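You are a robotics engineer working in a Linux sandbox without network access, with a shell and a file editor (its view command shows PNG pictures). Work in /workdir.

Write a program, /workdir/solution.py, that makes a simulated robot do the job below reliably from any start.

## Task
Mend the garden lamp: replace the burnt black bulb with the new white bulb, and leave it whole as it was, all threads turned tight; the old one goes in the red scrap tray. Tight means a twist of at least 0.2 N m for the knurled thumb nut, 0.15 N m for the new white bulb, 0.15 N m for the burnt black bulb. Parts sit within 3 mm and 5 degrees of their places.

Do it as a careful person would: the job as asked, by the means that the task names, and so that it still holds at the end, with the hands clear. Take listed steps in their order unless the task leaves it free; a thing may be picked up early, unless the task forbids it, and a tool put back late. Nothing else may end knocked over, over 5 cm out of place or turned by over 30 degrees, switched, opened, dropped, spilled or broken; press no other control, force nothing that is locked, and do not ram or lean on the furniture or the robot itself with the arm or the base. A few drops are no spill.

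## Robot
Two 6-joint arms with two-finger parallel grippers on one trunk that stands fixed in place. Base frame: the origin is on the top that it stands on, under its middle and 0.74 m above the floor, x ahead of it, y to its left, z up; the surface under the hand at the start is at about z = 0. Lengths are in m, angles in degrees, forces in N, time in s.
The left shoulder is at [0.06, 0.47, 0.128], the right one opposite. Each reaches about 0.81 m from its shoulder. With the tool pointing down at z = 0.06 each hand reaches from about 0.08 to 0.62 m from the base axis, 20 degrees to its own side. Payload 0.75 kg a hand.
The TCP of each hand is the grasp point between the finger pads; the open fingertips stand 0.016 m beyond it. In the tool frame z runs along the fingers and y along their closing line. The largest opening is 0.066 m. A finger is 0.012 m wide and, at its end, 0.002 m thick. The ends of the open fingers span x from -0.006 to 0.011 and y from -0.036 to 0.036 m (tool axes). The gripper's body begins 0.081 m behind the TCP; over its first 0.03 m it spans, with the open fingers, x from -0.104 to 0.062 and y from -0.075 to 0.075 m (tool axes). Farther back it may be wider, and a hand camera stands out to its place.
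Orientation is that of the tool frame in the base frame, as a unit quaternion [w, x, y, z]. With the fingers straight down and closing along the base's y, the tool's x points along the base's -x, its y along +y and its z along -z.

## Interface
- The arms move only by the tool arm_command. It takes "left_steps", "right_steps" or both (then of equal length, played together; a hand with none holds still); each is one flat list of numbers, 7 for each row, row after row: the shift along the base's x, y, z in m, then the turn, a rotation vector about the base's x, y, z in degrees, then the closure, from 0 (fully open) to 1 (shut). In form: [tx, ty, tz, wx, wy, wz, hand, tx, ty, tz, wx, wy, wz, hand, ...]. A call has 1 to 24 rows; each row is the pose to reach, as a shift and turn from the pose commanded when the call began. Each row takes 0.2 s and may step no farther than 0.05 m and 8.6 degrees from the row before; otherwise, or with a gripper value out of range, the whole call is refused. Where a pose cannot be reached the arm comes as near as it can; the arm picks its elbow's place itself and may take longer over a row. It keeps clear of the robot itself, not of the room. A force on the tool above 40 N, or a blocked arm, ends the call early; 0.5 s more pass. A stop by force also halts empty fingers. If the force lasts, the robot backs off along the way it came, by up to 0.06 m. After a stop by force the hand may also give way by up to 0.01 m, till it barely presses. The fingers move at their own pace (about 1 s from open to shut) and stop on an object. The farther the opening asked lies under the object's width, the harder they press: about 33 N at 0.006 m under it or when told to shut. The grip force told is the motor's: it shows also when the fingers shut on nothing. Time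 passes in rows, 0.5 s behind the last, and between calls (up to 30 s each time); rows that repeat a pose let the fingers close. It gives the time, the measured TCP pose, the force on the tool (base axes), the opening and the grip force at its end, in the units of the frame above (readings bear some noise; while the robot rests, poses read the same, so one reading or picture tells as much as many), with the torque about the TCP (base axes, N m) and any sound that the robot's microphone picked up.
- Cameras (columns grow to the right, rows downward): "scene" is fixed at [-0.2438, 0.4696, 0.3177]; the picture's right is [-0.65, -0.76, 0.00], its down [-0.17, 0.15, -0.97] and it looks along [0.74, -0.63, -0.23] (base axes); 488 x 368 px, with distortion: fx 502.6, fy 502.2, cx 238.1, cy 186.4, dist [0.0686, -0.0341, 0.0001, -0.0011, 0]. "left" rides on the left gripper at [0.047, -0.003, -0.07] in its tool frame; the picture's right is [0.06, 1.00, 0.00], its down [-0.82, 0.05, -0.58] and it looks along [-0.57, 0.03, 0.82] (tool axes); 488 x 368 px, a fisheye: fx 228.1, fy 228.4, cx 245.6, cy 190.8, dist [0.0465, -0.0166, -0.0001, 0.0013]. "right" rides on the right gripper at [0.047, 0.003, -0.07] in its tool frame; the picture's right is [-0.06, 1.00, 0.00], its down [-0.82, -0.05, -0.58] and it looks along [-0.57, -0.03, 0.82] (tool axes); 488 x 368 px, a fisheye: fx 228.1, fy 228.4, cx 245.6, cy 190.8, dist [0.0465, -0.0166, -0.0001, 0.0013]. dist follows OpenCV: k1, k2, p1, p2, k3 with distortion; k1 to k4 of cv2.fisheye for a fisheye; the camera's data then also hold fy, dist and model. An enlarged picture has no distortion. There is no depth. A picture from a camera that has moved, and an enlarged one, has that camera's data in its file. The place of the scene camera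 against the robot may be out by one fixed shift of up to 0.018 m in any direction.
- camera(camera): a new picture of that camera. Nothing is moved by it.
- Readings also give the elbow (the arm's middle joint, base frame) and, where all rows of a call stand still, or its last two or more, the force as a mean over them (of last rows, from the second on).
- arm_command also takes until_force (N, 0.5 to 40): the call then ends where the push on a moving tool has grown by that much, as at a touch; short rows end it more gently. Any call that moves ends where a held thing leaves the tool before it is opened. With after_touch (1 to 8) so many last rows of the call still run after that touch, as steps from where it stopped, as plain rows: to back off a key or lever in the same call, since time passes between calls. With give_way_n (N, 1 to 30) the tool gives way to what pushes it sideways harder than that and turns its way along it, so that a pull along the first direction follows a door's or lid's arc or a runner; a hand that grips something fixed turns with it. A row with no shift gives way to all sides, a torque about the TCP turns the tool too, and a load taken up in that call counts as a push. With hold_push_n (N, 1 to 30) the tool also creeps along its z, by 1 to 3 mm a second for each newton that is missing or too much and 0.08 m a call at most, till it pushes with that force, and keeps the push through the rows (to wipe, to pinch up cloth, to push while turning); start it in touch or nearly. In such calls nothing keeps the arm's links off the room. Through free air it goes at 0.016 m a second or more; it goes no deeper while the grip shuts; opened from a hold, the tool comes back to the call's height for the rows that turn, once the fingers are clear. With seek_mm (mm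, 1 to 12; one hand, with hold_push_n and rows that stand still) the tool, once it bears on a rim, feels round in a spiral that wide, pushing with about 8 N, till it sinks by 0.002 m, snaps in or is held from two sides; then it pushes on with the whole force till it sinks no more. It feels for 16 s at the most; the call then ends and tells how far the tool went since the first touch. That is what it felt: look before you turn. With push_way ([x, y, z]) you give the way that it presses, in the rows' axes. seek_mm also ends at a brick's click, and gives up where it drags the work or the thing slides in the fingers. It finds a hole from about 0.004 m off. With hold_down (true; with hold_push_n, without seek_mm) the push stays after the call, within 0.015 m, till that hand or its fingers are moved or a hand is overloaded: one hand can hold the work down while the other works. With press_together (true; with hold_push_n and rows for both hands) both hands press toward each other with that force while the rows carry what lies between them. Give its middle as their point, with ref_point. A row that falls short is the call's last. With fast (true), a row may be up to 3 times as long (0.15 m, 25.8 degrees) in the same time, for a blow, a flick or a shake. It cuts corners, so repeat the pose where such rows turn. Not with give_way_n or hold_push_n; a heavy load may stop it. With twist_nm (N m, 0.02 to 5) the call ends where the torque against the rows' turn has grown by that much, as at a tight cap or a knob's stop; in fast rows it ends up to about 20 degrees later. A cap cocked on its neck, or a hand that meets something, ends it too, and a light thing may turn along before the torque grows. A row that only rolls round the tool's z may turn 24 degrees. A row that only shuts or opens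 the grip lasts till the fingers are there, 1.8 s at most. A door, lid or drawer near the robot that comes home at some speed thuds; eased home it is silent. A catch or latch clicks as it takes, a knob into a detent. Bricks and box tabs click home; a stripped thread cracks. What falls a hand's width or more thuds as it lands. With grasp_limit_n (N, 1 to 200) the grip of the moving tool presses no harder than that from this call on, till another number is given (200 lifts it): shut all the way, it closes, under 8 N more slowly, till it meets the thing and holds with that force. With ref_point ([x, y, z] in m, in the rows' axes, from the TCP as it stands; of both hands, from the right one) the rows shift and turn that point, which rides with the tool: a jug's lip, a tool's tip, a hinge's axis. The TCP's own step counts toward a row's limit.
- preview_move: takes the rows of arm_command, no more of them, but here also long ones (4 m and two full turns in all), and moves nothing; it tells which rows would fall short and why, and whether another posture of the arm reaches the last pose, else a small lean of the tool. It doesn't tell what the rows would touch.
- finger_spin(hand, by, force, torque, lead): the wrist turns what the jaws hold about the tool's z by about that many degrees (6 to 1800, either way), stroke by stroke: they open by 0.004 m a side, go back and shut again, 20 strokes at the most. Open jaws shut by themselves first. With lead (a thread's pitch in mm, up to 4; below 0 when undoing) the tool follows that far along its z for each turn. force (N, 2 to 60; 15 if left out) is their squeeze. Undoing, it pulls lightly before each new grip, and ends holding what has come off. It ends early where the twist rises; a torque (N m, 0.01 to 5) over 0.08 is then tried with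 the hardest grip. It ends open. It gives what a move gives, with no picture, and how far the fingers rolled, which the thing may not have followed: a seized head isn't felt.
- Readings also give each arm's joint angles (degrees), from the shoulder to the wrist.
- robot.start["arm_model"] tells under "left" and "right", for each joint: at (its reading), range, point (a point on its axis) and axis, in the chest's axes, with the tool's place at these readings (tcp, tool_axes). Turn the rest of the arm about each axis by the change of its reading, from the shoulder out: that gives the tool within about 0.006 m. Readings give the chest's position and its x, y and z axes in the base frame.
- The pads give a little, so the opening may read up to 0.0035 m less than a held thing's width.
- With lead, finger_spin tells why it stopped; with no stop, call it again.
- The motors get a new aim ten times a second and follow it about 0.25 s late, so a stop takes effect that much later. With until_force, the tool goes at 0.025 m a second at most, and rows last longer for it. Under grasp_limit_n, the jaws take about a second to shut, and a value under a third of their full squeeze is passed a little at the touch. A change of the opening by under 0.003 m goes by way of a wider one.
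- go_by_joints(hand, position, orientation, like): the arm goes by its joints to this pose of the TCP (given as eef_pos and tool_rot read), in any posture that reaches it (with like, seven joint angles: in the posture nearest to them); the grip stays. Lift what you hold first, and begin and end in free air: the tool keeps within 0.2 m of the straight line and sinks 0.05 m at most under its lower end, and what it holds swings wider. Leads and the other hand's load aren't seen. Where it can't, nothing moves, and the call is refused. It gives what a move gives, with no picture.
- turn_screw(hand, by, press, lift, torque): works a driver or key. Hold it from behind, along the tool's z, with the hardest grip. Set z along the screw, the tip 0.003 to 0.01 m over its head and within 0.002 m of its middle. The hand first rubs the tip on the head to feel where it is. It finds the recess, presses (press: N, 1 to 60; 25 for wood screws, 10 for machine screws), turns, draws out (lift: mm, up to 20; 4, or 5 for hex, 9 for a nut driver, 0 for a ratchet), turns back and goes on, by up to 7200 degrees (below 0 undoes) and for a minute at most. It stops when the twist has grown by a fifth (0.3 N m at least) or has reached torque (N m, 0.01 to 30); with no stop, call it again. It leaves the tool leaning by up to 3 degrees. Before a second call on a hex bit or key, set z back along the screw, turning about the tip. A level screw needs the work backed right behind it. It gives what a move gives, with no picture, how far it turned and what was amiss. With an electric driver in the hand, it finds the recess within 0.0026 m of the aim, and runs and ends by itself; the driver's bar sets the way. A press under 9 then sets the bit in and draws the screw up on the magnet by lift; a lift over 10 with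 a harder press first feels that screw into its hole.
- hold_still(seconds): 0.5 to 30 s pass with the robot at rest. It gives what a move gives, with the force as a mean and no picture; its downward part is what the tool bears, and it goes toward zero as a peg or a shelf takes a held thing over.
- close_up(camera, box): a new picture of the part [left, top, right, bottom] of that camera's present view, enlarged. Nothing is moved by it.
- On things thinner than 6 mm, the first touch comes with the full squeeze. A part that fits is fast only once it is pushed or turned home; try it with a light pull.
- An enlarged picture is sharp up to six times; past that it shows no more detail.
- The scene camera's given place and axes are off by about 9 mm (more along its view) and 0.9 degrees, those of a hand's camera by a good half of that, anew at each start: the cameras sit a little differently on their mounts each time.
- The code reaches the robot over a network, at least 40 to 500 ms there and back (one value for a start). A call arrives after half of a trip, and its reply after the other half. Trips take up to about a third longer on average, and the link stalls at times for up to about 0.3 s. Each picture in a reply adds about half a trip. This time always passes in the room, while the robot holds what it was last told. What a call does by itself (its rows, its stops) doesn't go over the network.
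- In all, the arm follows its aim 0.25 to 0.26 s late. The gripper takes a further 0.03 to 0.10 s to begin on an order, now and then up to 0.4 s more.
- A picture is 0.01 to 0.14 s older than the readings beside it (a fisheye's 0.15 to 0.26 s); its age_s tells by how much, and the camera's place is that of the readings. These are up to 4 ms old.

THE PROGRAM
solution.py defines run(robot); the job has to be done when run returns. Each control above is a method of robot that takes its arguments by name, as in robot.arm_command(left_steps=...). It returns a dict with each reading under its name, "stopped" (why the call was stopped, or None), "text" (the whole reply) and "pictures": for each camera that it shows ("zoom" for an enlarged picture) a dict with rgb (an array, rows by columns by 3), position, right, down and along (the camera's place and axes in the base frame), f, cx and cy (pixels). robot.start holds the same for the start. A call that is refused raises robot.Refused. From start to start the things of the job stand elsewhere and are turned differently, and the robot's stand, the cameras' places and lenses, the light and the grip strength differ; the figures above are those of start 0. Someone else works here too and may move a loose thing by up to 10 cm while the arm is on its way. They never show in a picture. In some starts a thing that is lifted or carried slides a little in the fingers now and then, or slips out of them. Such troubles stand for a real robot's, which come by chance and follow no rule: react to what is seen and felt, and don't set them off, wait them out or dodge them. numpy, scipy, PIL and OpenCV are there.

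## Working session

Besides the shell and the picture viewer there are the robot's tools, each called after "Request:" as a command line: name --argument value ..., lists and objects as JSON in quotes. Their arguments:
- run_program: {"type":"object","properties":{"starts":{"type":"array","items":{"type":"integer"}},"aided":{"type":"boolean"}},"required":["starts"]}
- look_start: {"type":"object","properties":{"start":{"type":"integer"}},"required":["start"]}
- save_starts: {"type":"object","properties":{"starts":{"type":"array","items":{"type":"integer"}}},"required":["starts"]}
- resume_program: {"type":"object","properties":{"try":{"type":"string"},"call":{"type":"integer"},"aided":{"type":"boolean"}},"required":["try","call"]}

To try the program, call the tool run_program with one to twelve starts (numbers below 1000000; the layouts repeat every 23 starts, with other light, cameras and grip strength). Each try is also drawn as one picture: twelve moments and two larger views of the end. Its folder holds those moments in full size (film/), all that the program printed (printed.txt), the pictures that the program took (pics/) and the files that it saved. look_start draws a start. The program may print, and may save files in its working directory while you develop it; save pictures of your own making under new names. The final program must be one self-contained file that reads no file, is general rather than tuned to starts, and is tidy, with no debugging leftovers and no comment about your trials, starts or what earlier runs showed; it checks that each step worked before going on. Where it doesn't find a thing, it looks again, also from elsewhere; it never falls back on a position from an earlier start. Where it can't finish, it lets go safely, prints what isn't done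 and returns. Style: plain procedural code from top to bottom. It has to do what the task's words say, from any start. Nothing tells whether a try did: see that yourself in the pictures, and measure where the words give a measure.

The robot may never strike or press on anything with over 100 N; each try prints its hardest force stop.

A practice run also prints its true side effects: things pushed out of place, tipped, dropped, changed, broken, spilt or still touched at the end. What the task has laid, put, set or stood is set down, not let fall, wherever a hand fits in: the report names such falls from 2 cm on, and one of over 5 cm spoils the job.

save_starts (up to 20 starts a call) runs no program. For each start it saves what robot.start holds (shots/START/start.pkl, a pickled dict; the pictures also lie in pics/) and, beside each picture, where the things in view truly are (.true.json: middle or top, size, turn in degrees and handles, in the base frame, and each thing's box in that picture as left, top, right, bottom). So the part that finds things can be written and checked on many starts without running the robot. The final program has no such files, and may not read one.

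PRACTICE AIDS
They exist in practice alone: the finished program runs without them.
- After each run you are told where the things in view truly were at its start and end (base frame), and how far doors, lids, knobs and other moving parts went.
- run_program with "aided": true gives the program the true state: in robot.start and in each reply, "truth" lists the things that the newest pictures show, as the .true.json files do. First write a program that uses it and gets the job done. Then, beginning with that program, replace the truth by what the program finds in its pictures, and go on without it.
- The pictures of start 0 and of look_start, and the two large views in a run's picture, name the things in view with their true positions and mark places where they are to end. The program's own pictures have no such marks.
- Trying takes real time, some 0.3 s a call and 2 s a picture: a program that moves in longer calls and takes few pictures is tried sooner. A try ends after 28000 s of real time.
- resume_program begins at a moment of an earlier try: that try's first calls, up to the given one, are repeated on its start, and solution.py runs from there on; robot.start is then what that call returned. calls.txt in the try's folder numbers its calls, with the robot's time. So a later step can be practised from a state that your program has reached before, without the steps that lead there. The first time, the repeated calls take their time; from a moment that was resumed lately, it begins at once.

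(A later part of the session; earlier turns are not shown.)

```bash
cd /workdir && cat src/a_geom* src/b_mesh* src/c_parts* src/e_kin*
```

```text
import numpy as np
import cv2
from scipy import ndimage
from scipy.optimize import lsq_linear
from scipy.spatial.transform import Rotation


# ---------------------------------------------------------------- poses

def pose(p=(0, 0, 0), R=None):
    T = np.eye(4)
    T[:3, 3] = p
    if R is not None:
        T[:3, :3] = R
    return T


def rot(v):
    return Rotation.from_rotvec(np.array(v, float)).as_matrix()


def rotvec(R):
    return Rotation.from_matrix(np.array(R[:3, :3])).as_rotvec()


def rot_z(degrees):
    return rot([0, 0, np.radians(degrees)])


def inv(T):
    return pose(-T[:3, :3].T @ T[:3, 3], T[:3, :3].T)


def apply(T, P):
    return np.asarray(P, float) @ T[:3, :3].T + T[:3, 3]


def unit(v):
    v = np.asarray(v, float)
    return v / (np.linalg.norm(v, axis=-1, keepdims=True) + 1e-12)


def norm(v):
    return float(np.linalg.norm(v))


def wrap(degrees):
    return (degrees + 180.0) % 360.0 - 180.0


def heading(v):
    return float(np.degrees(np.arctan2(v[1], v[0])))


# ---------------------------------------------------------------- cameras

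def camera_pose(pic):
    axes = np.column_stack([pic['right'], pic['down'], pic['along']])
    return pose(pic['position'], Rotation.from_matrix(axes).as_matrix())


def project(pic, P):
    """Pixels of points given in the camera's frame."""
    x, y, z = np.moveaxis(P, -1, 0)
    r = np.hypot(x, y) + 1e-12
    if pic.get('model') == 'fisheye':
        k, t = pic['dist'], np.arctan2(r, z)
        t = np.minimum(t, 1.5)
        s = t * (1 + k[0] * t**2 + k[1] * t**4 + k[2] * t**6 + k[3] * t**8) / r
    else:
        s = 1 / np.maximum(z, 1e-3)
        if pic.get('model') == 'radial':
            k, t = pic['dist'], np.minimum(r * s, 1.0)
            s = s * (1 + k[0] * t**2 + k[1] * t**4)
    return np.stack([pic['cx'] + pic['f'] * x * s, pic['cy'] + pic.get('fy', pic['f']) * y * s], -1)


def sight(pic, uv):
    """Unit rays, in the camera's frame, through these pixels."""
    uv = np.asarray(uv, float)
    x, y = (uv[..., 0] - pic['cx']) / pic['f'], (uv[..., 1] - pic['cy']) / pic.get('fy', pic['f'])
    r = np.hypot(x, y) + 1e-12
    angles = np.linspace(0, 1.45, 300)
    rays = np.column_stack([np.sin(angles), 0 * angles, np.cos(angles)])
    t = np.interp(r, (project(pic, rays)[:, 0] - pic['cx']) / pic['f'], angles)
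    return np.stack([np.sin(t) * x / r, np.sin(t) * y / r, np.cos(t)], -1)


def sample(image, uv):
    """Colours at these (fractional) pixels; uv has the shape (a, b, 2)."""
    uv = uv.astype(np.float32)
    return cv2.remap(image, uv[..., 0], uv[..., 1], cv2.INTER_LINEAR, borderMode=cv2.BORDER_REPLICATE)


# ---------------------------------------------------------------- shapes

MAT, CAST, BRASS, BLACK, WHITE, GLASS, STEEL, RED, HIDDEN = range(9)
# For each material, the mix of red, green and blue in which it stands out.
TINT = np.array([[0, 0, 0], [0, -1, 1], [.6, 0, -.6], [-.33, -.33, -.33], [.3, 0, .3],
                 [.6, -.6, .6], [.6, -1, .6], [.6, -.6, 0], [0, 0, 0]], np.float32)


def solid(grid, material):
    """A closed surface from rings of points; each ring joins the next, the last the first."""
    m, n = grid.shape[:2]
    index = np.arange(m * n).reshape(m, n)
    beside, above = np.roll(index, -1, 1), np.roll(index, -1, 0)
    quads = np.stack([index, beside, np.roll(beside, -1, 0), above], -1).reshape(-1, 4)
    edges = np.concatenate([np.stack([index, beside, index, np.roll(index, 1, 0)], -1).reshape(-1, 4),
                            np.stack([above, index, index, np.roll(index, 1, 1)], -1).reshape(-1, 4)])
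    return {'points': grid.reshape(-1, 3), 'quads': quads, 'edges': edges, 'material': np.full(m * n, material)}


def joined(*meshes):
    first = np.cumsum([0] + [len(m['points']) for m in meshes])
    return {key: np.concatenate([m[key] + (f if key in ('quads', 'edges') else 0) for m, f in zip(meshes, first)])
            for key in meshes[0]}


def moved(T, mesh):
    return dict(mesh, points=apply(T, mesh['points']))


def lathe(profile, material, n=32, x=0.0, stretch=0.0, hollow=False):
    """A turned part from its (radius, height) outline in mm, drawn out along x by stretch."""
    if not hollow:
        profile = [(0.01, profile[0][1])] + list(profile) + [(0.01, profile[-1][1])]
    angle, shift = np.arange(n) * 2 * np.pi / n, 0.0
    if stretch:
        half = np.linspace(-np.pi / 2, np.pi / 2, n // 2 + 1)
        angle, shift = np.r_[half, half + np.pi], np.repeat([stretch, -stretch], len(half))
    rings = [np.column_stack([x + shift + r * np.cos(angle), r * np.sin(angle), z + 0 * angle]) for r, z in profile]
    return solid(np.array(rings) / 1000, material)


def loft(rings, material):
    """A solid through these cross-sections (mm), each counter-clockwise seen from the next."""
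    rings = np.array(rings, float)
    caps = [r.mean(0) + (r - r.mean(0)) * 1e-3 for r in (rings[0], rings[-1])]
    return solid(np.concatenate([[caps[0]], rings, [caps[1]]]) / 1000, material)


def slab(x0, x1, y0, y1, z0, z1, material):
    return loft([[(x0, y0, z), (x1, y0, z), (x1, y1, z), (x0, y1, z)] for z in (z0, z1)], material)


def wire(path, side, radius, material):
    """A round wire along a plane path (mm); side is the normal of that plane."""
    path = np.array(path, float)
    across = np.cross(unit(np.gradient(path, axis=0)), side)
    angle = np.arange(8)[:, None] * np.pi / 4
    return loft([p + radius * (np.cos(angle) * side + np.sin(angle) * a) for p, a in zip(path, across)], material)


def dome(radius, height, last=80, first=0):
    return [(radius * np.cos(a), height + radius * np.sin(a)) for a in np.radians(np.arange(first, last + 1, 10))]


def body_shape():
    return joined(lathe([(48.15, 2.8), (48.15, 18), (44.8, 21.4)], CAST, 26, stretch=39.9),
                  lathe([(36.5, 21), (41.4, 21), (41.4, 28), (36.5, 28)], CAST, hollow=True),
                  lathe([(36, 21), (36, 21.5)], HIDDEN),
                  lathe([(14.2, 21), (19, 21), (19, 47), (14.2, 47)], WHITE, hollow=True), lathe([(14, 21), (14, 46.8)], BLACK),
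                  *[lathe([(10.3, 21), (10.3, 28)], CAST, 12, x=x) for x in (-66, 66)],
                  *[lathe([(3, 28), (3, 42.3), (2, 43.5)], BRASS, 12, x=x) for x in (-66, 66)])


def guard_shape():
    bend = [(35.0, 4)] + [(35 * np.cos(a), 59.2 + 29.6 * np.sin(a)) for a in np.radians(np.linspace(0, 72, 7))]
    bars = [wire([(r * np.cos(a), r * np.sin(a), z) for r, z in bend], np.array([-np.sin(a), np.cos(a), 0]), 1.8, BLACK)
            for a in np.radians([45, 135, 225, 315])]
    hoop = [(35.2 + 1.54 * np.cos(a), 44.4 + 1.54 * np.sin(a)) for a in np.arange(6) * np.pi / 3]
    return joined(lathe([(29.3, 0), (40.66, 0), (40.66, 4.1), (29.3, 4.1)], BLACK, hollow=True),
                  slab(36, 76, -9.66, 9.66, 0, 4.1, BLACK), slab(-76, -36, -9.66, 9.66, 0, 4.1, BLACK),
                  lathe([(11.66, 83.2), (11.66, 97.3)], BLACK, 24), lathe(hoop, BLACK, 12, hollow=True), *bars)


def glass_shape():
    top = [(28.5 * np.cos(a)**0.93, 64 + 22 * np.sin(a)**0.93) for a in np.radians(np.arange(0, 86, 10))]
    return lathe([(34.8, 0), (34.8, 4.2), (28.5, 4.2)] + top, GLASS)


def bulb_shape(material, radius):
    neck = [(13, 24), (13.5, 28), (15.1, 34), (18.1, 40), (21.1, 45.7)]
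    return joined(lathe([(4, 0), (9, 3), (12, 6)], HIDDEN, 12), lathe([(12, 6), (13, 7.5), (13, 24)], STEEL, 24),
                  lathe(neck + dome(radius, 53.5, first=-10), material))


def nut_shape():
    return joined(lathe([(7.2, 0), (7.2, 6.1), (12.65, 6.1), (12.65, 15)], BRASS, 24), lathe([(3, 15), (3, 15.1)], BLACK, 12))


def tray_shape():
    def ring(x, y, z):
        corners = [(a * (x - 10), b * (y - 10), 90 * k) for k, (a, b) in enumerate([(1, 1), (-1, 1), (-1, -1), (1, -1)])]
        return [(cx + 10 * np.cos(t), cy + 10 * np.sin(t), z) for cx, cy, first in corners for t in np.radians(first + np.arange(0, 91, 30))]
    return loft([ring(61, 71, 0), ring(65, 75, 30)], RED)


def finger_shape(gap):
    """Both fingers in the tool's frame."""
    y = gap * 500
    rings = [[(-20, y + 5.1, -34), (17, y + 5.1, -34), (18.3, y + 23.3, -34), (-21.1, y + 23.3, -34)],
             [(-1.8, y, 16), (8.2, y, 16), (8.2, y + 1.5, 16), (-1.8, y + 1.5, 16)]]
    return joined(loft(rings, BLACK), loft([[(a, -b, c) for a, b, c in ring[::-1]] for ring in rings], BLACK),
                  slab(-25, 25, y + 2, y + 30, -65, -28, HIDDEN), slab(-25, 25, -y - 30, -y - 2, -65, -28, HIDDEN))


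def recoloured(mesh, material):
    return dict(mesh, material=np.full_like(mesh['material'], material))


# What is known of each kind of thing; heights count from its foot.
#   colour, size, middle   how it shows from afar: material, width and height of the patch
#   period                 the turn after which it looks the same, 0 if it is round
#   discs                  the room it takes: x, radius and top of upright cylinders
#   grip, pad              the height at which it is held, and that point in the tool's frame
#   width, opening, force  the fingers' gap on it and round it, and their squeeze when carrying it
#   seat, rest, entry      height of its foot over the lamp's: fixed, lying loose, and just touching on the way down
#   pitch, tight           its thread, and the twist to which it is tightened
NUT = dict(shape=nut_shape(), colour=BRASS, size=0.025, middle=0.012, period=0, discs=[(0, 0.013, 0.015)],
           grip=0.0105, pad=(0.0015, 0, 0.0095), slack=(0.0018, 0.0018, 0.0025), width=0.0258, opening=0.036, force=30,
           seat=0.033, rest=0.0387, entry=0.0435, pitch=0.001, spare=-0.0012, tight=0.33)
BULB = dict(size=0.045, middle=0.05, period=0, discs=[(0, 0.023, 0.076)],
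            grip=0.0535, pad=(0.001, 0, 0.005), slack=(0.0018, 0.0018, 0.0035), width=0.0425, opening=0.058, force=16,
            seat=0.021, rest=0.03, entry=0.047, pitch=0.0036, spare=0.0022, tight=0.25)
PARTS = {
    'body': dict(shape=body_shape(), colour=CAST, size=0.12, middle=0.02, period=180,
                 discs=[(-0.04, 0.049, 0.028), (0.04, 0.049, 0.028), (0, 0.061, 0.028), (0, 0.02, 0.047),
                        (-0.066, 0.005, 0.044), (0.066, 0.005, 0.044)]),
    'tray': dict(shape=tray_shape(), colour=RED, size=0.14, middle=0.02, period=180, discs=[(0, 0.095, 0.03)]),
    'guard': dict(shape=guard_shape(), colour=BLACK, size=0.09, middle=0.035, period=180,
                  discs=[(0, 0.037, 0.085), (0, 0.02, 0.097), (-0.06, 0.018, 0.004), (0.06, 0.018, 0.004)],
                  grip=0.0865, pad=(0.003, 0, 0.011), slack=(0.0015, 0.0018, 0.0025), width=0.0236, opening=0.036, force=33,
                  seat=0.029, rest=0.029, entry=0.0435, clear=0.11),
    'glass': dict(shape=glass_shape(), colour=GLASS, size=0.065, middle=0.04, period=0, discs=[(0, 0.034, 0.087)],
                  grip=0.048, pad=(0.002, 0, 0.01), slack=(0.002, 0.0018, 0.004), width=0.0565, opening=0.066, force=18,
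                  seat=0.021, rest=0.021, entry=0.029, clear=0.099),
    'nut a': dict(NUT, x=0.066), 'nut b': dict(NUT, x=-0.066),
    'old bulb': dict(BULB, shape=bulb_shape(BLACK, 22.5), colour=BLACK),
    'new bulb': dict(BULB, shape=bulb_shape(WHITE, 22.8), colour=WHITE)}


def on_lamp(name, level):
    """Pose of a part in the lamp's frame with its foot at one of its named heights."""
    return pose((PARTS[name].get('x', 0), 0, PARTS[name][level]))


# ---------------------------------------------------------------- the arm's kinematics

def spin(axis, degrees):
    x, y, z = axis
    K = np.array([[0, -z, y], [z, 0, -x], [-y, x, 0]])
    return np.eye(3) + np.sin(np.radians(degrees)) * K + (1 - np.cos(np.radians(degrees))) * K @ K


def chain(arm, q):
    """Tool pose at these joint angles, and its twist (shift, turn) for one degree of each joint."""
    T, points, axes = pose(arm['chest']), [], []
    for point, axis, angle in zip(arm['point'], arm['axis'], q - arm['at']):
        points.append(apply(T, point))
        axes.append(T[:3, :3] @ axis)
        R = spin(axis, angle)
        T = T @ pose(point - R @ point, R)
    T = T @ arm['tool']
    return T, np.radians(np.vstack([np.cross(axes, T[:3, 3] - points).T, np.transpose(axes)]))


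def twist(A, B):
    """Shift and turn, in the base's axes, that lead from pose A to pose B."""
    return np.r_[B[:3, 3] - A[:3, 3], rotvec(B[:3, :3] @ A[:3, :3].T)]


def solve(arm, T, q):
    """Joint angles near q that put the tool at T, or None."""
    q = np.array(q, float)
    for _ in range(30):
        now, J = chain(arm, q)
        error = twist(now, T)
        if norm(error) < 2e-5:
            return q
        step = np.linalg.solve(J.T @ J + 1e-8 * np.eye(len(q)), J.T @ error)
        q += step * min(1, 25 / np.abs(step).max())
    return None


def make_arm(start, hand):
    model = start['arm_model'][hand]
    joints = [i for i, axis in enumerate(model['axis']) if any(axis)]
    axes = Rotation.from_matrix(np.transpose(model['tool_axes'])).as_matrix()
    return {'hand': hand, 'joints': joints, 'chest': np.array(start['chest position']),
            'point': np.array(model['point'])[joints], 'axis': unit(model['axis'])[joints],
            'at': np.array(model['at'])[joints], 'range': np.array(model['range'])[joints],
            'tool': pose(model['tcp'], axes)}


def read_pose(reply, hand):
    w, x, y, z = reply[hand + '_tool_rot']
    return pose(reply[hand + '_eef_pos'], Rotation.from_quat([x, y, z, w]).as_matrix())


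def upright(yaw, lean=0.0):
    """Tool axes: fingers down, the tool's -x at this heading, the fingertips leaning out that way by lean."""
    return rot_z(yaw) @ spin((0, 1, 0), -lean) @ np.diag([-1.0, 1, -1])


def stretch(arm, T):
    """How much farther the wrist could get from the shoulder than it is with the tool at T."""
    shoulder, elbow, wrist = arm['point'][[1, 2, 4]]
    centre = apply(T, apply(inv(arm['tool']), wrist))
    return norm(elbow - shoulder) + norm(wrist - elbow) - norm(centre - shoulder - arm['chest'])


def bearing(arm, p):
    return heading(np.asarray(p) - arm['point'][1])


def joints_for(arm, T):
    """Joint readings, elbow up, at which the tool truly lies at T; None if it is out of reach."""
    if stretch(arm, T) < 0.002:
        return None
    azimuth = bearing(arm, T[:3, 3] - 0.2 * T[:3, 2])
    roll = wrap(heading(T[:3, 1]) - 90 - azimuth)
    sense = arm['axis'][0, 2]
    q = solve(arm, T, [azimuth * sense, 15, 80, 0, 80, -roll * sense])
    if q is None:
        return None
    q = wrap(q - arm['offset'])
    inside = (q > arm['range'][:, 0] + 2).all() and (q < arm['range'][:, 1] - 2).all()
    return q if inside and q[4] > 15 else None


def raised(T, height):
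    return pose((0, 0, height)) @ T


def reachable(arm, T, most=35):
    """The pose T, leaned outward about the TCP as far as it takes to be within reach; None if that is too far."""
    axis = rot_z(bearing(arm, T[:3, 3]))[:, 1]
    for lean in np.arange(0, most + 1, 1.0):
        leaned = pose(T[:3, 3], spin(axis, -lean) @ T[:3, :3])
        if stretch(arm, leaned) > 0.006:
            return leaned if joints_for(arm, leaned) is not None else None
    return None
```

```bash
cd /workdir && cat src/f_move* src/g_look*
```

```text
# ---------------------------------------------------------------- moving

PLAY = np.array([0.1, 0.75, 0.33, 0.15, 0.22, 0.17])     # degrees that each joint lags behind its command
UNLOADED = np.array([True, False, False, True, False, True])     # joints that bear next to no weight
FULL_GAP = 0.066


class Trouble(Exception):
    """A step that could not be done."""


def tool(arm):
    return chain(arm, arm['q'] + arm['offset'])[0]


def set_reading(arm, T):
    q = solve(arm, T, arm['q'])
    if q is not None:
        arm['q'] = q


def set_aim(arm, T):
    """Notes the pose that the arm is commanded to, and the joint angles for it."""
    q = solve(arm, T, arm['q'])
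    arm['aim'], arm['command'] = T, arm['q'].copy() if q is None else q


def take_readings(job, reply):
    for hand, arm in job['arms'].items():
        if hand + '_eef_pos' in reply:
            arm['q'] = np.array(reply[hand + '_joint angles'])[arm['joints']]
            set_reading(arm, read_pose(reply, hand))
            arm.update(gap=reply[hand + '_finger_gap'], squeeze=reply[hand + '_grasp_force'],
                       torque=np.array(reply[hand + '_torque']))


def call(job, name, **arguments):
    """Runs one control of the robot and takes in its readings."""
    reply = getattr(job['robot'], name)(**arguments)
    take_readings(job, reply)
    return reply


def play_rows(job, arm, rows, **options):
    """Plays rows and keeps track of the commanded pose. Tells whether all of them ran."""
    reply = call(job, 'arm_command', **{arm['hand'] + '_steps': [float(v) for row in rows for v in row]}, **options)
    last, read = np.array(rows[-1], float), chain(arm, arm['q'])[0]
    aim = pose(arm['aim'][:3, 3] + last[:3], rot(np.radians(last[3:6])) @ arm['aim'][:3, :3])
    short = twist(read, aim)
    if reply['stopped'] or norm(short[:3]) > 0.04 or norm(short[3:]) > 0.15:
        set_aim(arm, read)
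        arm['slack'] = np.zeros(6)
        return False
    set_aim(arm, aim)
    return True


def jump(job, arm, q):
    """Goes through free air by the joints; after that the commanded pose is known exactly."""
    T, before, like = chain(arm, q)[0], arm['q'].copy(), np.zeros(7)
    like[arm['joints']] = q
    x, y, z, w = Rotation.from_matrix(T[:3, :3]).as_quat()
    call(job, 'go_by_joints', hand=arm['hand'], position=T[:3, 3].tolist(), orientation=[w, x, y, z], like=like.tolist())
    set_aim(arm, T)
    arm['slack'] = np.sign(arm['q'] - before) * PLAY


def follow(job, arm, path, **options):
    """Plays a path of joint angles, leading each joint by its play. Tells whether it ran to the end."""
    for first in range(0, len(path), 21):
        before = anchor = arm['q'].copy()
        lead = np.where(UNLOADED, np.clip(arm['command'] - before, -2.5 * PLAY, 2.5 * PLAY), arm['slack'])
        sag, last, rows = arm['command'] - before - lead, arm['aim'], []
        for q in path[first:first + 21]:
            way, moving = np.sign(q - anchor), np.abs(q - anchor) > 0.03
            lead, anchor = np.where(moving, way * np.maximum(PLAY, way * lead), lead), np.where(moving, q, anchor)
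            aim = chain(arm, q + lead + sag)[0]
            step = twist(last, aim)
            parts = int(max(norm(step[:3]) / 0.049, norm(step[3:]) / np.radians(8.5))) + 1
            for k in range(1, parts + 1):
                row = twist(arm['aim'], pose(last[:3, 3] + step[:3] * k / parts, rot(step[3:] * k / parts) @ last[:3, :3]))
                rows.append([*row[:3], *np.degrees(row[3:]), arm['closure']])
            last = aim
        if not play_rows(job, arm, rows[:24], **options):
            return False
        job['log'](arm, before, q)
        went = (arm['q'] - before) * np.sign(lead) > 0.08
        arm['slack'] = np.where(went, np.sign(lead) * PLAY, np.clip(q + lead - arm['q'], -2 * PLAY, 2 * PLAY))
    return True


def straight_way(arm, A, B, pace):
    """Tool poses, one a row, on the straight line from A to B, each with joint angles near those for it."""
    start, goal = (arm['q'] if A is None else joints_for(arm, A)), joints_for(arm, B)
    if start is None or goal is None:
        raise Trouble('a pose is out of the reach of the %s arm' % arm['hand'])
    A = tool(arm) if A is None else A
    turn = max(abs(goal[5] - start[5]), np.degrees(norm(twist(A, B)[3:])))
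    count = int(1.25 * max(norm(B[:3, 3] - A[:3, 3]) / pace, turn / 7.5)) + 1
    for s in np.arange(1, count + 1) / count:
        s -= 0.25 * np.sin(2 * np.pi * s) / (2 * np.pi)
        q = start + s * (goal - start) + arm['offset']
        yield pose(A[:3, 3] + s * (B[:3, 3] - A[:3, 3]), chain(arm, q)[0][:3, :3]), q


def move(job, arm, T, pace=0.03):
    """Takes the tool along a straight line to the true pose T."""
    path = []
    for between, near in straight_way(arm, None, T, pace):
        q = solve(arm, between, near) if stretch(arm, between) > 0.002 else None
        path.append((near if q is None else q) - arm['offset'])
    if not follow(job, arm, path):
        raise Trouble('the %s arm was stopped on its way' % arm['hand'])


def lower(job, arm, T, point, stride=0.003, across=None, steer=True):
    """Sinks step by step until a point that rides with the tool is as low as the pose T would put it.

    The joints that carry the arm never turn back on the way, which keeps them from sticking and jumping.
    With across, it goes on trimming until the point is that near its place. False if the way is blocked."""
    behind, trims, point = 0.0, 0, np.array(point, float)
    weight = 1 / np.array([0.0003, 0.0003, 0.0006, np.radians(1.2), np.radians(1.2), np.radians(0.4)])
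    while True:
        here, J = chain(arm, arm['q'] + arm['offset'])
        J[:3] += np.cross(J[3:].T, here[:3, :3] @ point).T
        error = np.r_[apply(T, point) - apply(here, point), twist(here, T)[3:]]
        job['trace'](arm, error)
        if error[2] > -0.0007:
            trims += 1
            if across is None or norm(error[:2]) < across or trims > 5 or error[2] > 0.0015:
                return True
        error[2] = -np.clip(-error[2], 0, max(stride, -0.4 * error[2] if steer else 0))
        if not steer:
            error[[0, 1, 3, 4, 5]] = 0
        down = np.linalg.lstsq(J, [0, 0, -0.001, 0, 0, 0], rcond=None)[0]
        way = np.where(UNLOADED, 0, np.sign(np.where(np.abs(down) > 0.02, down, arm['slack'])))
        A = np.vstack([J * weight[:, None], np.diag([1, 0.3, 0.3, 1, 0.3, 0.3])])
        step = lsq_linear(A, np.r_[error * weight, np.zeros(6)], (np.where(way > 0, 0, -9.0), np.where(way < 0, 0, 9.0))).x
        step[UNLOADED & (np.abs(step) < [0.035, 0, 0, 0.3, 0, 0.3])] = 0
        count = 2 + int(-error[2] / 0.004)
        if not follow(job, arm, [arm['q'] + step * k / count for k in range(1, count + 1)]):
            return False
        sunk = apply(here, point)[2] - apply(tool(arm), point)[2]
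        behind = max(0.0, 0.8 * behind - (J @ step)[2] - sunk)
        if behind > (0.007 if steer else 0.003):
            return False


def closure_for(gap):
    return float(np.clip(1 - gap / FULL_GAP, 0, 1))


def roll_rows(arm, plan):
    """Rows that only roll the wrist and work the grip, from pairs of the last joint's angle and a closure."""
    rows, now = [], arm['command'][5]
    for angle, closure in plan:
        parts = int(abs(angle - now) / 23.8) + 1
        for k in range(1, parts + 1):
            rows.append([0, 0, 0, *(arm['aim'][:3, 2] * (now + (angle - now) * k / parts - arm['command'][5])), closure])
        now, arm['closure'] = angle, closure
    return rows


def set_gap(job, arm, gap):
    """Asks the fingers for this opening; on a wider thing they press the harder the narrower it is."""
    if abs(closure_for(gap) - arm['closure']) > 0.001:
        play_rows(job, arm, roll_rows(arm, [(arm['command'][5], closure_for(gap))]))


# ---------------------------------------------------------------- calibrating and looking

# The estimate holds, for each arm, six joint offsets (degrees) and its camera's turn (degrees) and shift (mm),
# and then the lamp's x, y (mm) and heading (degrees).
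SLOT = {'left': 0, 'right': 12}
SPREAD = np.array(([2.0, 1.5, 1.5, 4.0, 3.0, 3.0] + [0.4] * 3 + [4.0] * 3) * 2 + [100.0, 100.0, 30.0])
DRIFT = np.array(([0.02] * 6 + [0.0] * 6) * 2 + [0.1, 0.1, 0.1])


def mount_of(arm, x):
    v = x[SLOT[arm['hand']] + 6:][:6]
    return pose(v[3:] / 1000, rot(np.radians(v[:3]))) @ arm['nominal']


def camera_of(arm, x):
    return chain(arm, arm['q'] + x[SLOT[arm['hand']]:][:6])[0] @ mount_of(arm, x)


def lamp_of(x):
    return pose((x[24] / 1000, x[25] / 1000, 0), rot_z(x[26]))


def correct(job, predict, found, floor):
    """Takes a fitted pose into the estimate; predict gives that pose for an estimate."""
    def residual(x):
        D = inv(found['T']) @ predict(x)
        return np.r_[rotvec(D), D[:3, 3]]
    x0, P = job['x'], job['P'] + np.diag(DRIFT**2)
    noise = 2 * np.linalg.inv(found['info'] + np.eye(6)) + np.diag(np.repeat([np.radians(floor[0]), floor[1]], 3)**2)
    x = x0
    for _ in range(2):
        r = residual(x)
        H = np.column_stack([residual(x + 1e-3 * e) - r for e in np.eye(len(x))]) / 1e-3
        K = P @ H.T @ np.linalg.inv(H @ P @ H.T + noise)
        x = x0 - K @ (r + H @ (x0 - x))
    P = P - K @ H @ P
    job['x'], job['P'] = x, (P + P.T) / 2
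    for hand, arm in job['arms'].items():
        arm['offset'], arm['mount'] = x[SLOT[hand]:][:6], mount_of(arm, x)


def loosen_lamp(job, T, mm, degrees):
    """Starts the lamp's part of the estimate afresh at the pose T."""
    job['x'][24:] = 1000 * T[0, 3], 1000 * T[1, 3], heading(T[:3, 0])
    job['P'][24:], job['P'][:, 24:] = 0, 0
    job['P'][24:, 24:] = np.diag([mm**2, mm**2, degrees**2])


def snap(job, arm):
    """A picture of the hand's camera; the arm's joints are brought up to its moment."""
    pic = dict(call(job, 'camera', camera=arm['hand'])['pictures'][arm['hand']])
    set_reading(arm, camera_pose(pic) @ inv(arm['nominal']))
    return pic


def eye(arm):
    return tool(arm) @ arm['mount']


def place_of(job, name):
    """Pose of a part in the base frame, wherever it is now."""
    holder, T = job['parts'][name]
    return T if holder == 'table' else job['lamp'] @ T if holder == 'lamp' else tool(job['arms'][holder]) @ T


def held_by(job, arm):
    return next((name for name, (holder, _) in job['parts'].items() if holder == arm['hand']), None)


def standing(T):
    return pose(T[:3, 3], rot_z(heading(T[:3, 0])))


def shape_of(job, name):
    """Shape of a part as it shows now: under the guard, the glass only veils what is behind it."""
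    if name == 'glass' and {'glass', 'guard'} <= set(job['seated']):
        return recoloured(PARTS[name]['shape'], MAT)
    return PARTS[name]['shape']


def around(job, arm, leave_out):
    """The fingers and everything known but these parts, in the frame of the hand's camera."""
    view = inv(eye(arm))
    return [moved(inv(arm['mount']), finger_shape(arm['gap']))] + [
        moved(view @ place_of(job, name), shape_of(job, name)) for name in job['parts'] if name not in leave_out]


def see_fingers(job, arm, pic):
    """Finds how the camera sits on the hand from the outline of the fingers."""
    fingers, T = finger_shape(arm['gap']), inv(arm['mount'])
    found = best_fit(fit(pic, fingers, T @ pose((0, 0, dz)), [], [0.3] * 3 + [5] * 3, (12, 8, 5, 3, 1.5, 0.8), T)
                     for dz in (0, -0.006, 0.006))
    if found['share'] > 0.6:
        correct(job, lambda x: inv(mount_of(arm, x)), found, (0.05, 0.0001))
    return found['share'] > 0.6


def lamp_shape(job):
    """The body with the parts that are known to sit in their seats."""
    return joined(*[moved(job['parts'][name][1], shape_of(job, name)) for name in job['seated']])


def see_lamp(job, arm, pic, reach=0):
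    """Fits the lamp near its known place and corrects the estimate. Tells whether it was there."""
    shape, others = lamp_shape(job), around(job, arm, job['seated'])
    T = inv(eye(arm)) @ lamp_of(job['x'])
    found = fit(pic, shape, T, others, [1, 1, 4, 5, 5, 2], (4, 2, 1.2, 0.8))
    if found['share'] < 0.75 or reach:
        loose = [8] * 3 + [25] * 3 if reach else [1, 1, 8, 12, 12, 3]
        T = slide(pic, shape, T, others, reach or 24)[1]
        found = best_fit([found, fit(pic, shape, T, others, loose, (6, 4, 3, 1.5, 0.8, 0.8))])
    job['note']('lamp', arm, pic, shape, found, others)
    if found['share'] < 0.6 or found['count'] < 80:
        return False
    shift = inv(lamp_of(job['x'])) @ eye(arm) @ found['T']
    if not reach and (norm(shift[:2, 3]) > 0.002 or abs(heading(shift[:3, 0])) > 0.8):
        loosen_lamp(job, eye(arm) @ found['T'], 5, 3)
    correct(job, lambda x: inv(camera_of(arm, x)) @ lamp_of(x), found, (0.15, 0.0004))
    seen, level = eye(arm) @ found['T'], lamp_of(job['x'])
    near = np.clip(apply(inv(level), tool(arm)[:3, 3]), (-0.066, 0, 0.03), (0.066, 0, 0.045))
    job['lamp'] = pose(apply(seen, near) - apply(level, near)) @ level
    return True


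def see_part(job, arm, pic, name):
    """Fits a loose or held part near its known place and notes where it is. Tells whether it was there."""
    part, holder = PARTS[name], job['parts'][name][0]
    shape, others = part['shape'], around(job, arm, [name])
    T, turn = inv(eye(arm)) @ place_of(job, name), 4 if part['period'] else 0.01
    found = fit(pic, shape, T, others, [0.3, 0.3, turn, 3, 3, 3], (4, 2, 1.2, 0.8))
    if found['share'] < 0.75 and holder != arm['hand']:
        found = best_fit([found, fit(pic, shape, slide(pic, shape, T, others, 24)[1], others, [0.3, 0.3, turn, 5, 5, 4])])
    if holder == arm['hand'] or holder == 'lamp' and name == 'guard':
        starts = [found['T']]
        if found['share'] < 0.7 and holder == arm['hand']:
            pivot = inv(arm['mount']) @ pose(part['pad'])
            starts += [pivot @ pose((0, 0, dz), spin((0, 1, 0), a)) @ inv(pivot) @ T for a in (-22, -10, 0, 10, 22) for dz in (0, 0.006)]
        tilted = best_fit(fit(pic, shape, S, others, [5, 5, turn, 4, 4, 4], (4, 2, 1.2, 0.8)) for S in starts)
        if tilted['share'] > found['share'] + (-0.01 if part['period'] else 0.06):
            found = tilted
    job['note'](name, arm, pic, shape, found, others)
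    if found['share'] < 0.55 or found['count'] < 25:
        return False
    T = eye(arm) @ found['T']
    job['parts'][name] = holder, standing(T) if holder == 'table' else inv(job['lamp'] if holder == 'lamp' else tool(arm)) @ T
    return True


def see(job, arm, name):
    """Takes a picture and checks a part at its known place."""
    pic = snap(job, arm)
    if job['parts'][name][0] == 'lamp' and not see_lamp(job, arm, pic):
        return False
    return name in job['seated'] or see_part(job, arm, pic, name)
```

```bash
cd /workdir && cat src/h_way* src/i_find*
```

```text
# ---------------------------------------------------------------- free room and ways through it

CELL = 0.01
CELLS = np.stack(np.meshgrid(np.arange(0, 0.7, CELL), np.arange(-0.6, 0.6, CELL), [0.0], indexing='ij'), -1)[:, :, 0]
HIGH = 0.16     # a height of the TCP at which the fingers pass over every part


def cell_of(points):
    index = np.round((np.asarray(points)[..., :2] - CELLS[0, 0, :2]) / CELL).astype(int)
    return tuple(np.moveaxis(np.clip(index, 0, np.array(CELLS.shape[:2]) - 1), -1, 0))


def chart(job, arm, pic):
    """Notes where the picture shows bare mat, and where paper: a leaflet that stands and leans back."""
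    masks, P = colours(pic), apply(inv(eye(arm)), CELLS)
    uv, far = project(pic, P), np.linalg.norm(P, axis=-1)
    h, w = pic['rgb'].shape[:2]
    seen = (uv[..., 0] > 3) & (uv[..., 0] < w - 4) & (uv[..., 1] > 3) & (uv[..., 1] < h - 4) & (P[..., 2] > 0.5 * far) & (far < 0.5)
    mat, white = (sample(masks[m].astype(np.float32), uv) > 0.9 for m in (MAT, WHITE))
    dark = sample(ndimage.maximum_filter(masks[BLACK], 5).astype(np.float32), uv) > 0
    doubt = seen & ~mat & ~dark
    known = joined(*[recoloured(mesh, BLACK) for mesh in around(job, arm, [])])
    doubt[doubt] = first_hit(known, unit(P[doubt]))[0] > 1
    job['free'] = job['free'] & ~doubt | seen & mat
    job['mat'] |= seen & mat
    job['paper'] |= doubt & white
    labels, count = ndimage.label(job['paper'] & ~job['mat'], np.ones((3, 3)))
    sheets = np.isin(labels, 1 + np.flatnonzero(np.bincount(labels.ravel(), minlength=count + 1)[1:] > 45))
    behind = np.cumsum(np.cumsum(sheets, axis=0) > 0, axis=0) * CELL
    job['hill'] = ndimage.maximum_filter(np.minimum(1.55 * behind, 0.27), 3)


def hand_points(gap):
    """Points on the outside of the hand, in the tool's frame."""
    g = 500 * gap
    fingers = [(x, side * (g + y), z) for side in (-1, 1) for x, y, z in
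               [(3, 2, 16), (-11, 13, -10), (13, 13, -10), (-21, 23, -34), (18, 23, -34), (-22, 32, -58), (22, 32, -58)]]
    body = [(x, y, z) for x in (-104, -63, -21, 21, 62) for y in (-75, -37, 0, 37, 75) for z in (-81, -111) if x > -100 or abs(y) < 40]
    camera = [(x, y, -62) for x in (32, 62) for y in (-15, 15)]
    back = [(-125, -25, -120), (-125, 25, -120)] + [(x, y, -200) for x in (-45, 45) for y in (-45, 45)]
    return np.array(fingers + body + camera + back) / 1000


def discs_of(job, leave_out):
    """Upright cylinders (x, y, radius, top) round the camera pole and the parts that stand on the table or the lamp."""
    discs = [(0.0, 0.0, 0.03, 2.0), (0.0, 0.0, 0.055, 0.12)]
    for name, (holder, _) in job['parts'].items():
        if holder in ('table', 'lamp') and name not in leave_out:
            T = place_of(job, name)
            discs += [(*apply(T, (x, 0, 0))[:2], radius, T[2, 3] + top) for x, radius, top in PARTS[name]['discs']]
    return np.array(discs)


def clearance(job, points, discs):
    """The least distance of these points from the cylinders and from the leaflet."""
    beside = np.linalg.norm(points[:, None, :2] - discs[:, :2], axis=-1) - discs[:, 2]
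    hill = job['hill'][cell_of(points)]
    return min(np.maximum(beside, points[:, None, 2] - discs[:, 3]).min(), np.where(hill > 0, 0.6 * (points[:, 2] - hill), 1).min())


def at_height(T, z):
    return raised(T, z - T[2, 3])


def travel(job, arm, T):
    """Goes up, across and down to the pose T: an empty hand over everything, a loaded one no higher than it has to."""
    here, name, points, discs = tool(arm), held_by(job, arm), hand_points(arm['gap']), discs_of(job, [])
    if name:
        points = np.vstack([points, apply(job['parts'][name][1], PARTS[name]['shape']['points'][::5])])
    near = norm(T[:2, 3] - here[:2, 3]) < 0.012 and norm(twist(here, T)[3:]) < 0.2
    lowest = max(here[2, 3], T[2, 3], 0 if name or near else HIGH)
    middle = pose((0.27, (here[1, 3] + T[1, 3]) / 2, 0))
    for height in np.arange(lowest, lowest + 0.16, 0.012):
        for turns in ([], [middle @ pose(R=here[:3, :3]), middle @ pose(R=T[:3, :3])]):
            way = [reachable(arm, at_height(P, height)) for P in [here, *turns, T]]
            if any(P is None for P in way):
                continue
            swept = np.vstack([apply(P, points) for A, B in zip(way, way[1:]) for P, _ in straight_way(arm, A, B, 0.025)])
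            if near or swept[:, 2].min() > 0.038 and clearance(job, swept, discs) > (0.01 if height < HIGH else 0.004):
                for P in way + [T]:
                    if P is T and norm(twist(way[-1], T)) > 1e-4 or P is way[-1] or norm(twist(tool(arm), P)[:3]) > 0.006:
                        move(job, arm, P, 0.022 if name else 0.035)
                return
    raise Trouble('the %s arm finds no clear way' % arm['hand'])


def standby(arm):
    return pose((0.27, 0.44 if arm['hand'] == 'left' else -0.44, 0.22), upright(0))


def park(job, arm):
    if norm(twist(tool(arm), standby(arm))[:3]) > 0.04:
        travel(job, arm, standby(arm))


def use(job, arm):
    """Makes room for this arm."""
    for other in job['arms'].values():
        if other is not arm:
            park(job, other)


# ---------------------------------------------------------------- finding things

TOUR = [('right', 0.22, -0.30), ('right', 0.36, -0.22), ('right', 0.20, -0.08), ('right', 0.38, -0.05),
        ('left', 0.20, 0.05), ('left', 0.38, 0.03), ('left', 0.42, 0.18), ('left', 0.22, 0.22)]


def likely_spots(job, arm, pic, name, others):
    """Places on the table where the picture shows the part's colour with mat round it, the likeliest first."""
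    part, masks, camera = PARTS[name], colours(pic), eye(arm)
    blur = 0.3 * part['size'] * pic['f'] / (camera[2, 3] - part['middle'])
    score = (cv2.GaussianBlur(masks[part['colour']].astype(np.float32), (0, 0), blur)
             * cv2.GaussianBlur(masks[MAT].astype(np.float32), (0, 0), 2.2 * blur))
    v, u = np.nonzero((score == ndimage.maximum_filter(score, int(2 * blur) + 1)) & (score > 0.06))
    rays = sight(pic, np.column_stack([u, v])[np.argsort(-score[v, u])]).reshape(-1, 3)
    rays = rays[first_hit(joined(*others), rays)[0] > 1] @ camera[:3, :3].T
    spots = [camera[:3, 3] + ray * (part['middle'] - camera[2, 3]) / ray[2] for ray in rays if ray[2] < -0.45]
    return [(x, y, 0) for x, y, _ in spots if 0.03 < x < 0.63 and abs(y) < 0.58][:4]


def search(job, arm, pic, name):
    """Looks for a thing anywhere on the table in this picture and notes its place. Tells whether it is there."""
    part, lamp = PARTS[name], name == 'body'
    shape = lamp_shape(job) if lamp else part['shape']
    others = around(job, arm, [n for n, (holder, _) in job['parts'].items() if n == name or lamp and holder == 'lamp'])
    yaw = heading(place_of(job, name)[:3, 0]) if name in job['parts'] else 0.0
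    yaws = yaw + (np.arange(-90, 90, 15) if part['period'] else np.zeros(1))
    sigma = [5, 5, 10, 25, 25, 20] if lamp else [1, 1, 10 if part['period'] else 0.01, 10, 10, 8]
    for spot in likely_spots(job, arm, pic, name, others):
        reach = 6 + 0.3 * part['size'] * pic['f'] / eye(arm)[2, 3]
        tries = sorted((slide(pic, shape, inv(eye(arm)) @ pose(spot, rot_z(a)), others, reach) for a in yaws), key=lambda t: -t[0])
        found = best_fit(fit(pic, shape, T, others, sigma, (6, 4, 3, 1.5, 0.8, 0.8)) for _, T in tries[:2])
        T = eye(arm) @ found['T']
        job['note']('search ' + name, arm, pic, shape, found, others)
        whole = len(outline(pic, shape, found['T'], [])['P'])
        if found['share'] > 0.68 and found['count'] > max(25, 0.6 * whole) and abs(T[2, 3]) < (0.04 if lamp else 0.015):
            if lamp:
                job['lamp'] = pose((*T[:2, 3], 0), standing(T)[:3, :3])
                loosen_lamp(job, T, 25, 8)
            else:
                job['parts'][name] = 'table', standing(T)
            return True
    return False


def view_from(job, arm, spot, height, turn=0.0, back=0.0):
    """A picture from over this spot, or from as near to it as the arm gets; None if it gets nowhere near."""
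    azimuth, discs = bearing(arm, spot), discs_of(job, [])
    for short in np.arange(back, back + 0.2, 0.03):
        T = reachable(arm, pose(np.r_[spot[:2], height] - short * rot_z(azimuth)[:, 0], upright(azimuth + turn)), 25)
        if T is not None and clearance(job, apply(T, hand_points(arm['gap'])), discs) > 0.02:
            use(job, arm)
            travel(job, arm, T)
            return snap(job, arm)
    return None


def find(job, name):
    """Searches the table for a thing, first round its last known place."""
    busy = [arm for arm in job['arms'].values() if held_by(job, arm)]
    views = [(job['arms'][hand], np.array([x, y, 0]), 0.24, turn) for turn in (0, 50) for hand, x, y in TOUR]
    if name in job['parts']:
        last = place_of(job, name)[:3, 3]
        arm = min(busy or job['arms'].values(), key=lambda a: norm(tool(a)[:3, 3] - last))
        views.sort(key=lambda v: norm(v[1] - last) + 0.1 * (v[0] is not arm) + 0.3 * bool(v[3]))
        views = [(arm, last, 0.2, turn) for turn in (0, 80, -80)] + views
    for arm, spot, height, turn in views:
        pic = view_from(job, arm, spot, height, turn) if not busy or arm is busy[0] else None
        if pic is not None and search(job, arm, pic, name) and (name != 'body' or see_lamp(job, arm, pic, 10)):
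            return
    raise Trouble('the %s is not to be found' % name)


def calibrate(job, arm):
    """Looks at the lamp from several sides, which tells how far the arm's joints are off their readings."""
    good = 0
    for turn, back, height in [(0, 0.05, 0.21), (70, 0.02, HIGH), (-70, 0.02, HIGH), (0, 0.13, HIGH), (35, 0, 0.2), (-35, 0.08, 0.2)]:
        pic = view_from(job, arm, job['lamp'][:3, 3], height, turn, back)
        if pic is not None and (see_lamp(job, arm, pic, 10 if good else 44) or search(job, arm, pic, 'body') and see_lamp(job, arm, pic, 10)):
            good += 1
            if good > 2:
                chart(job, arm, pic)
            if good == 4:
                return
    if good < 2:
        raise Trouble('the %s hand gets no good view of the lamp' % arm['hand'])


def survey(job):
    """Finds the lamp, the tray and the new bulb, calibrates both arms and charts the table."""
    arms, pictures = job['arms'], job['robot'].start['pictures']
    sure = {hand: see_fingers(job, arm, dict(pictures[hand])) for hand, arm in arms.items()}
    seen = any(search(job, arm, dict(pictures[hand]), 'body') for hand, arm in arms.items())
    for hand, arm in arms.items():
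        jump(job, arm, joints_for(arm, raised(standby(arm), 0.02)))
        if not sure[hand]:
            see_fingers(job, arm, snap(job, arm))
    if not seen:
        find(job, 'body')
    for hand in ('left', 'right'):
        calibrate(job, arms[hand])
        for spot in [np.array([x, y, 0]) for side, x, y in TOUR if side == hand]:
            pic = view_from(job, arms[hand], spot, 0.24)
            if pic is not None:
                for name in ('tray', 'new bulb'):
                    if name not in job['parts']:
                        search(job, arms[hand], pic, name)
                chart(job, arms[hand], pic)
    for name in ('tray', 'new bulb'):
        if name not in job['parts']:
            find(job, name)
```

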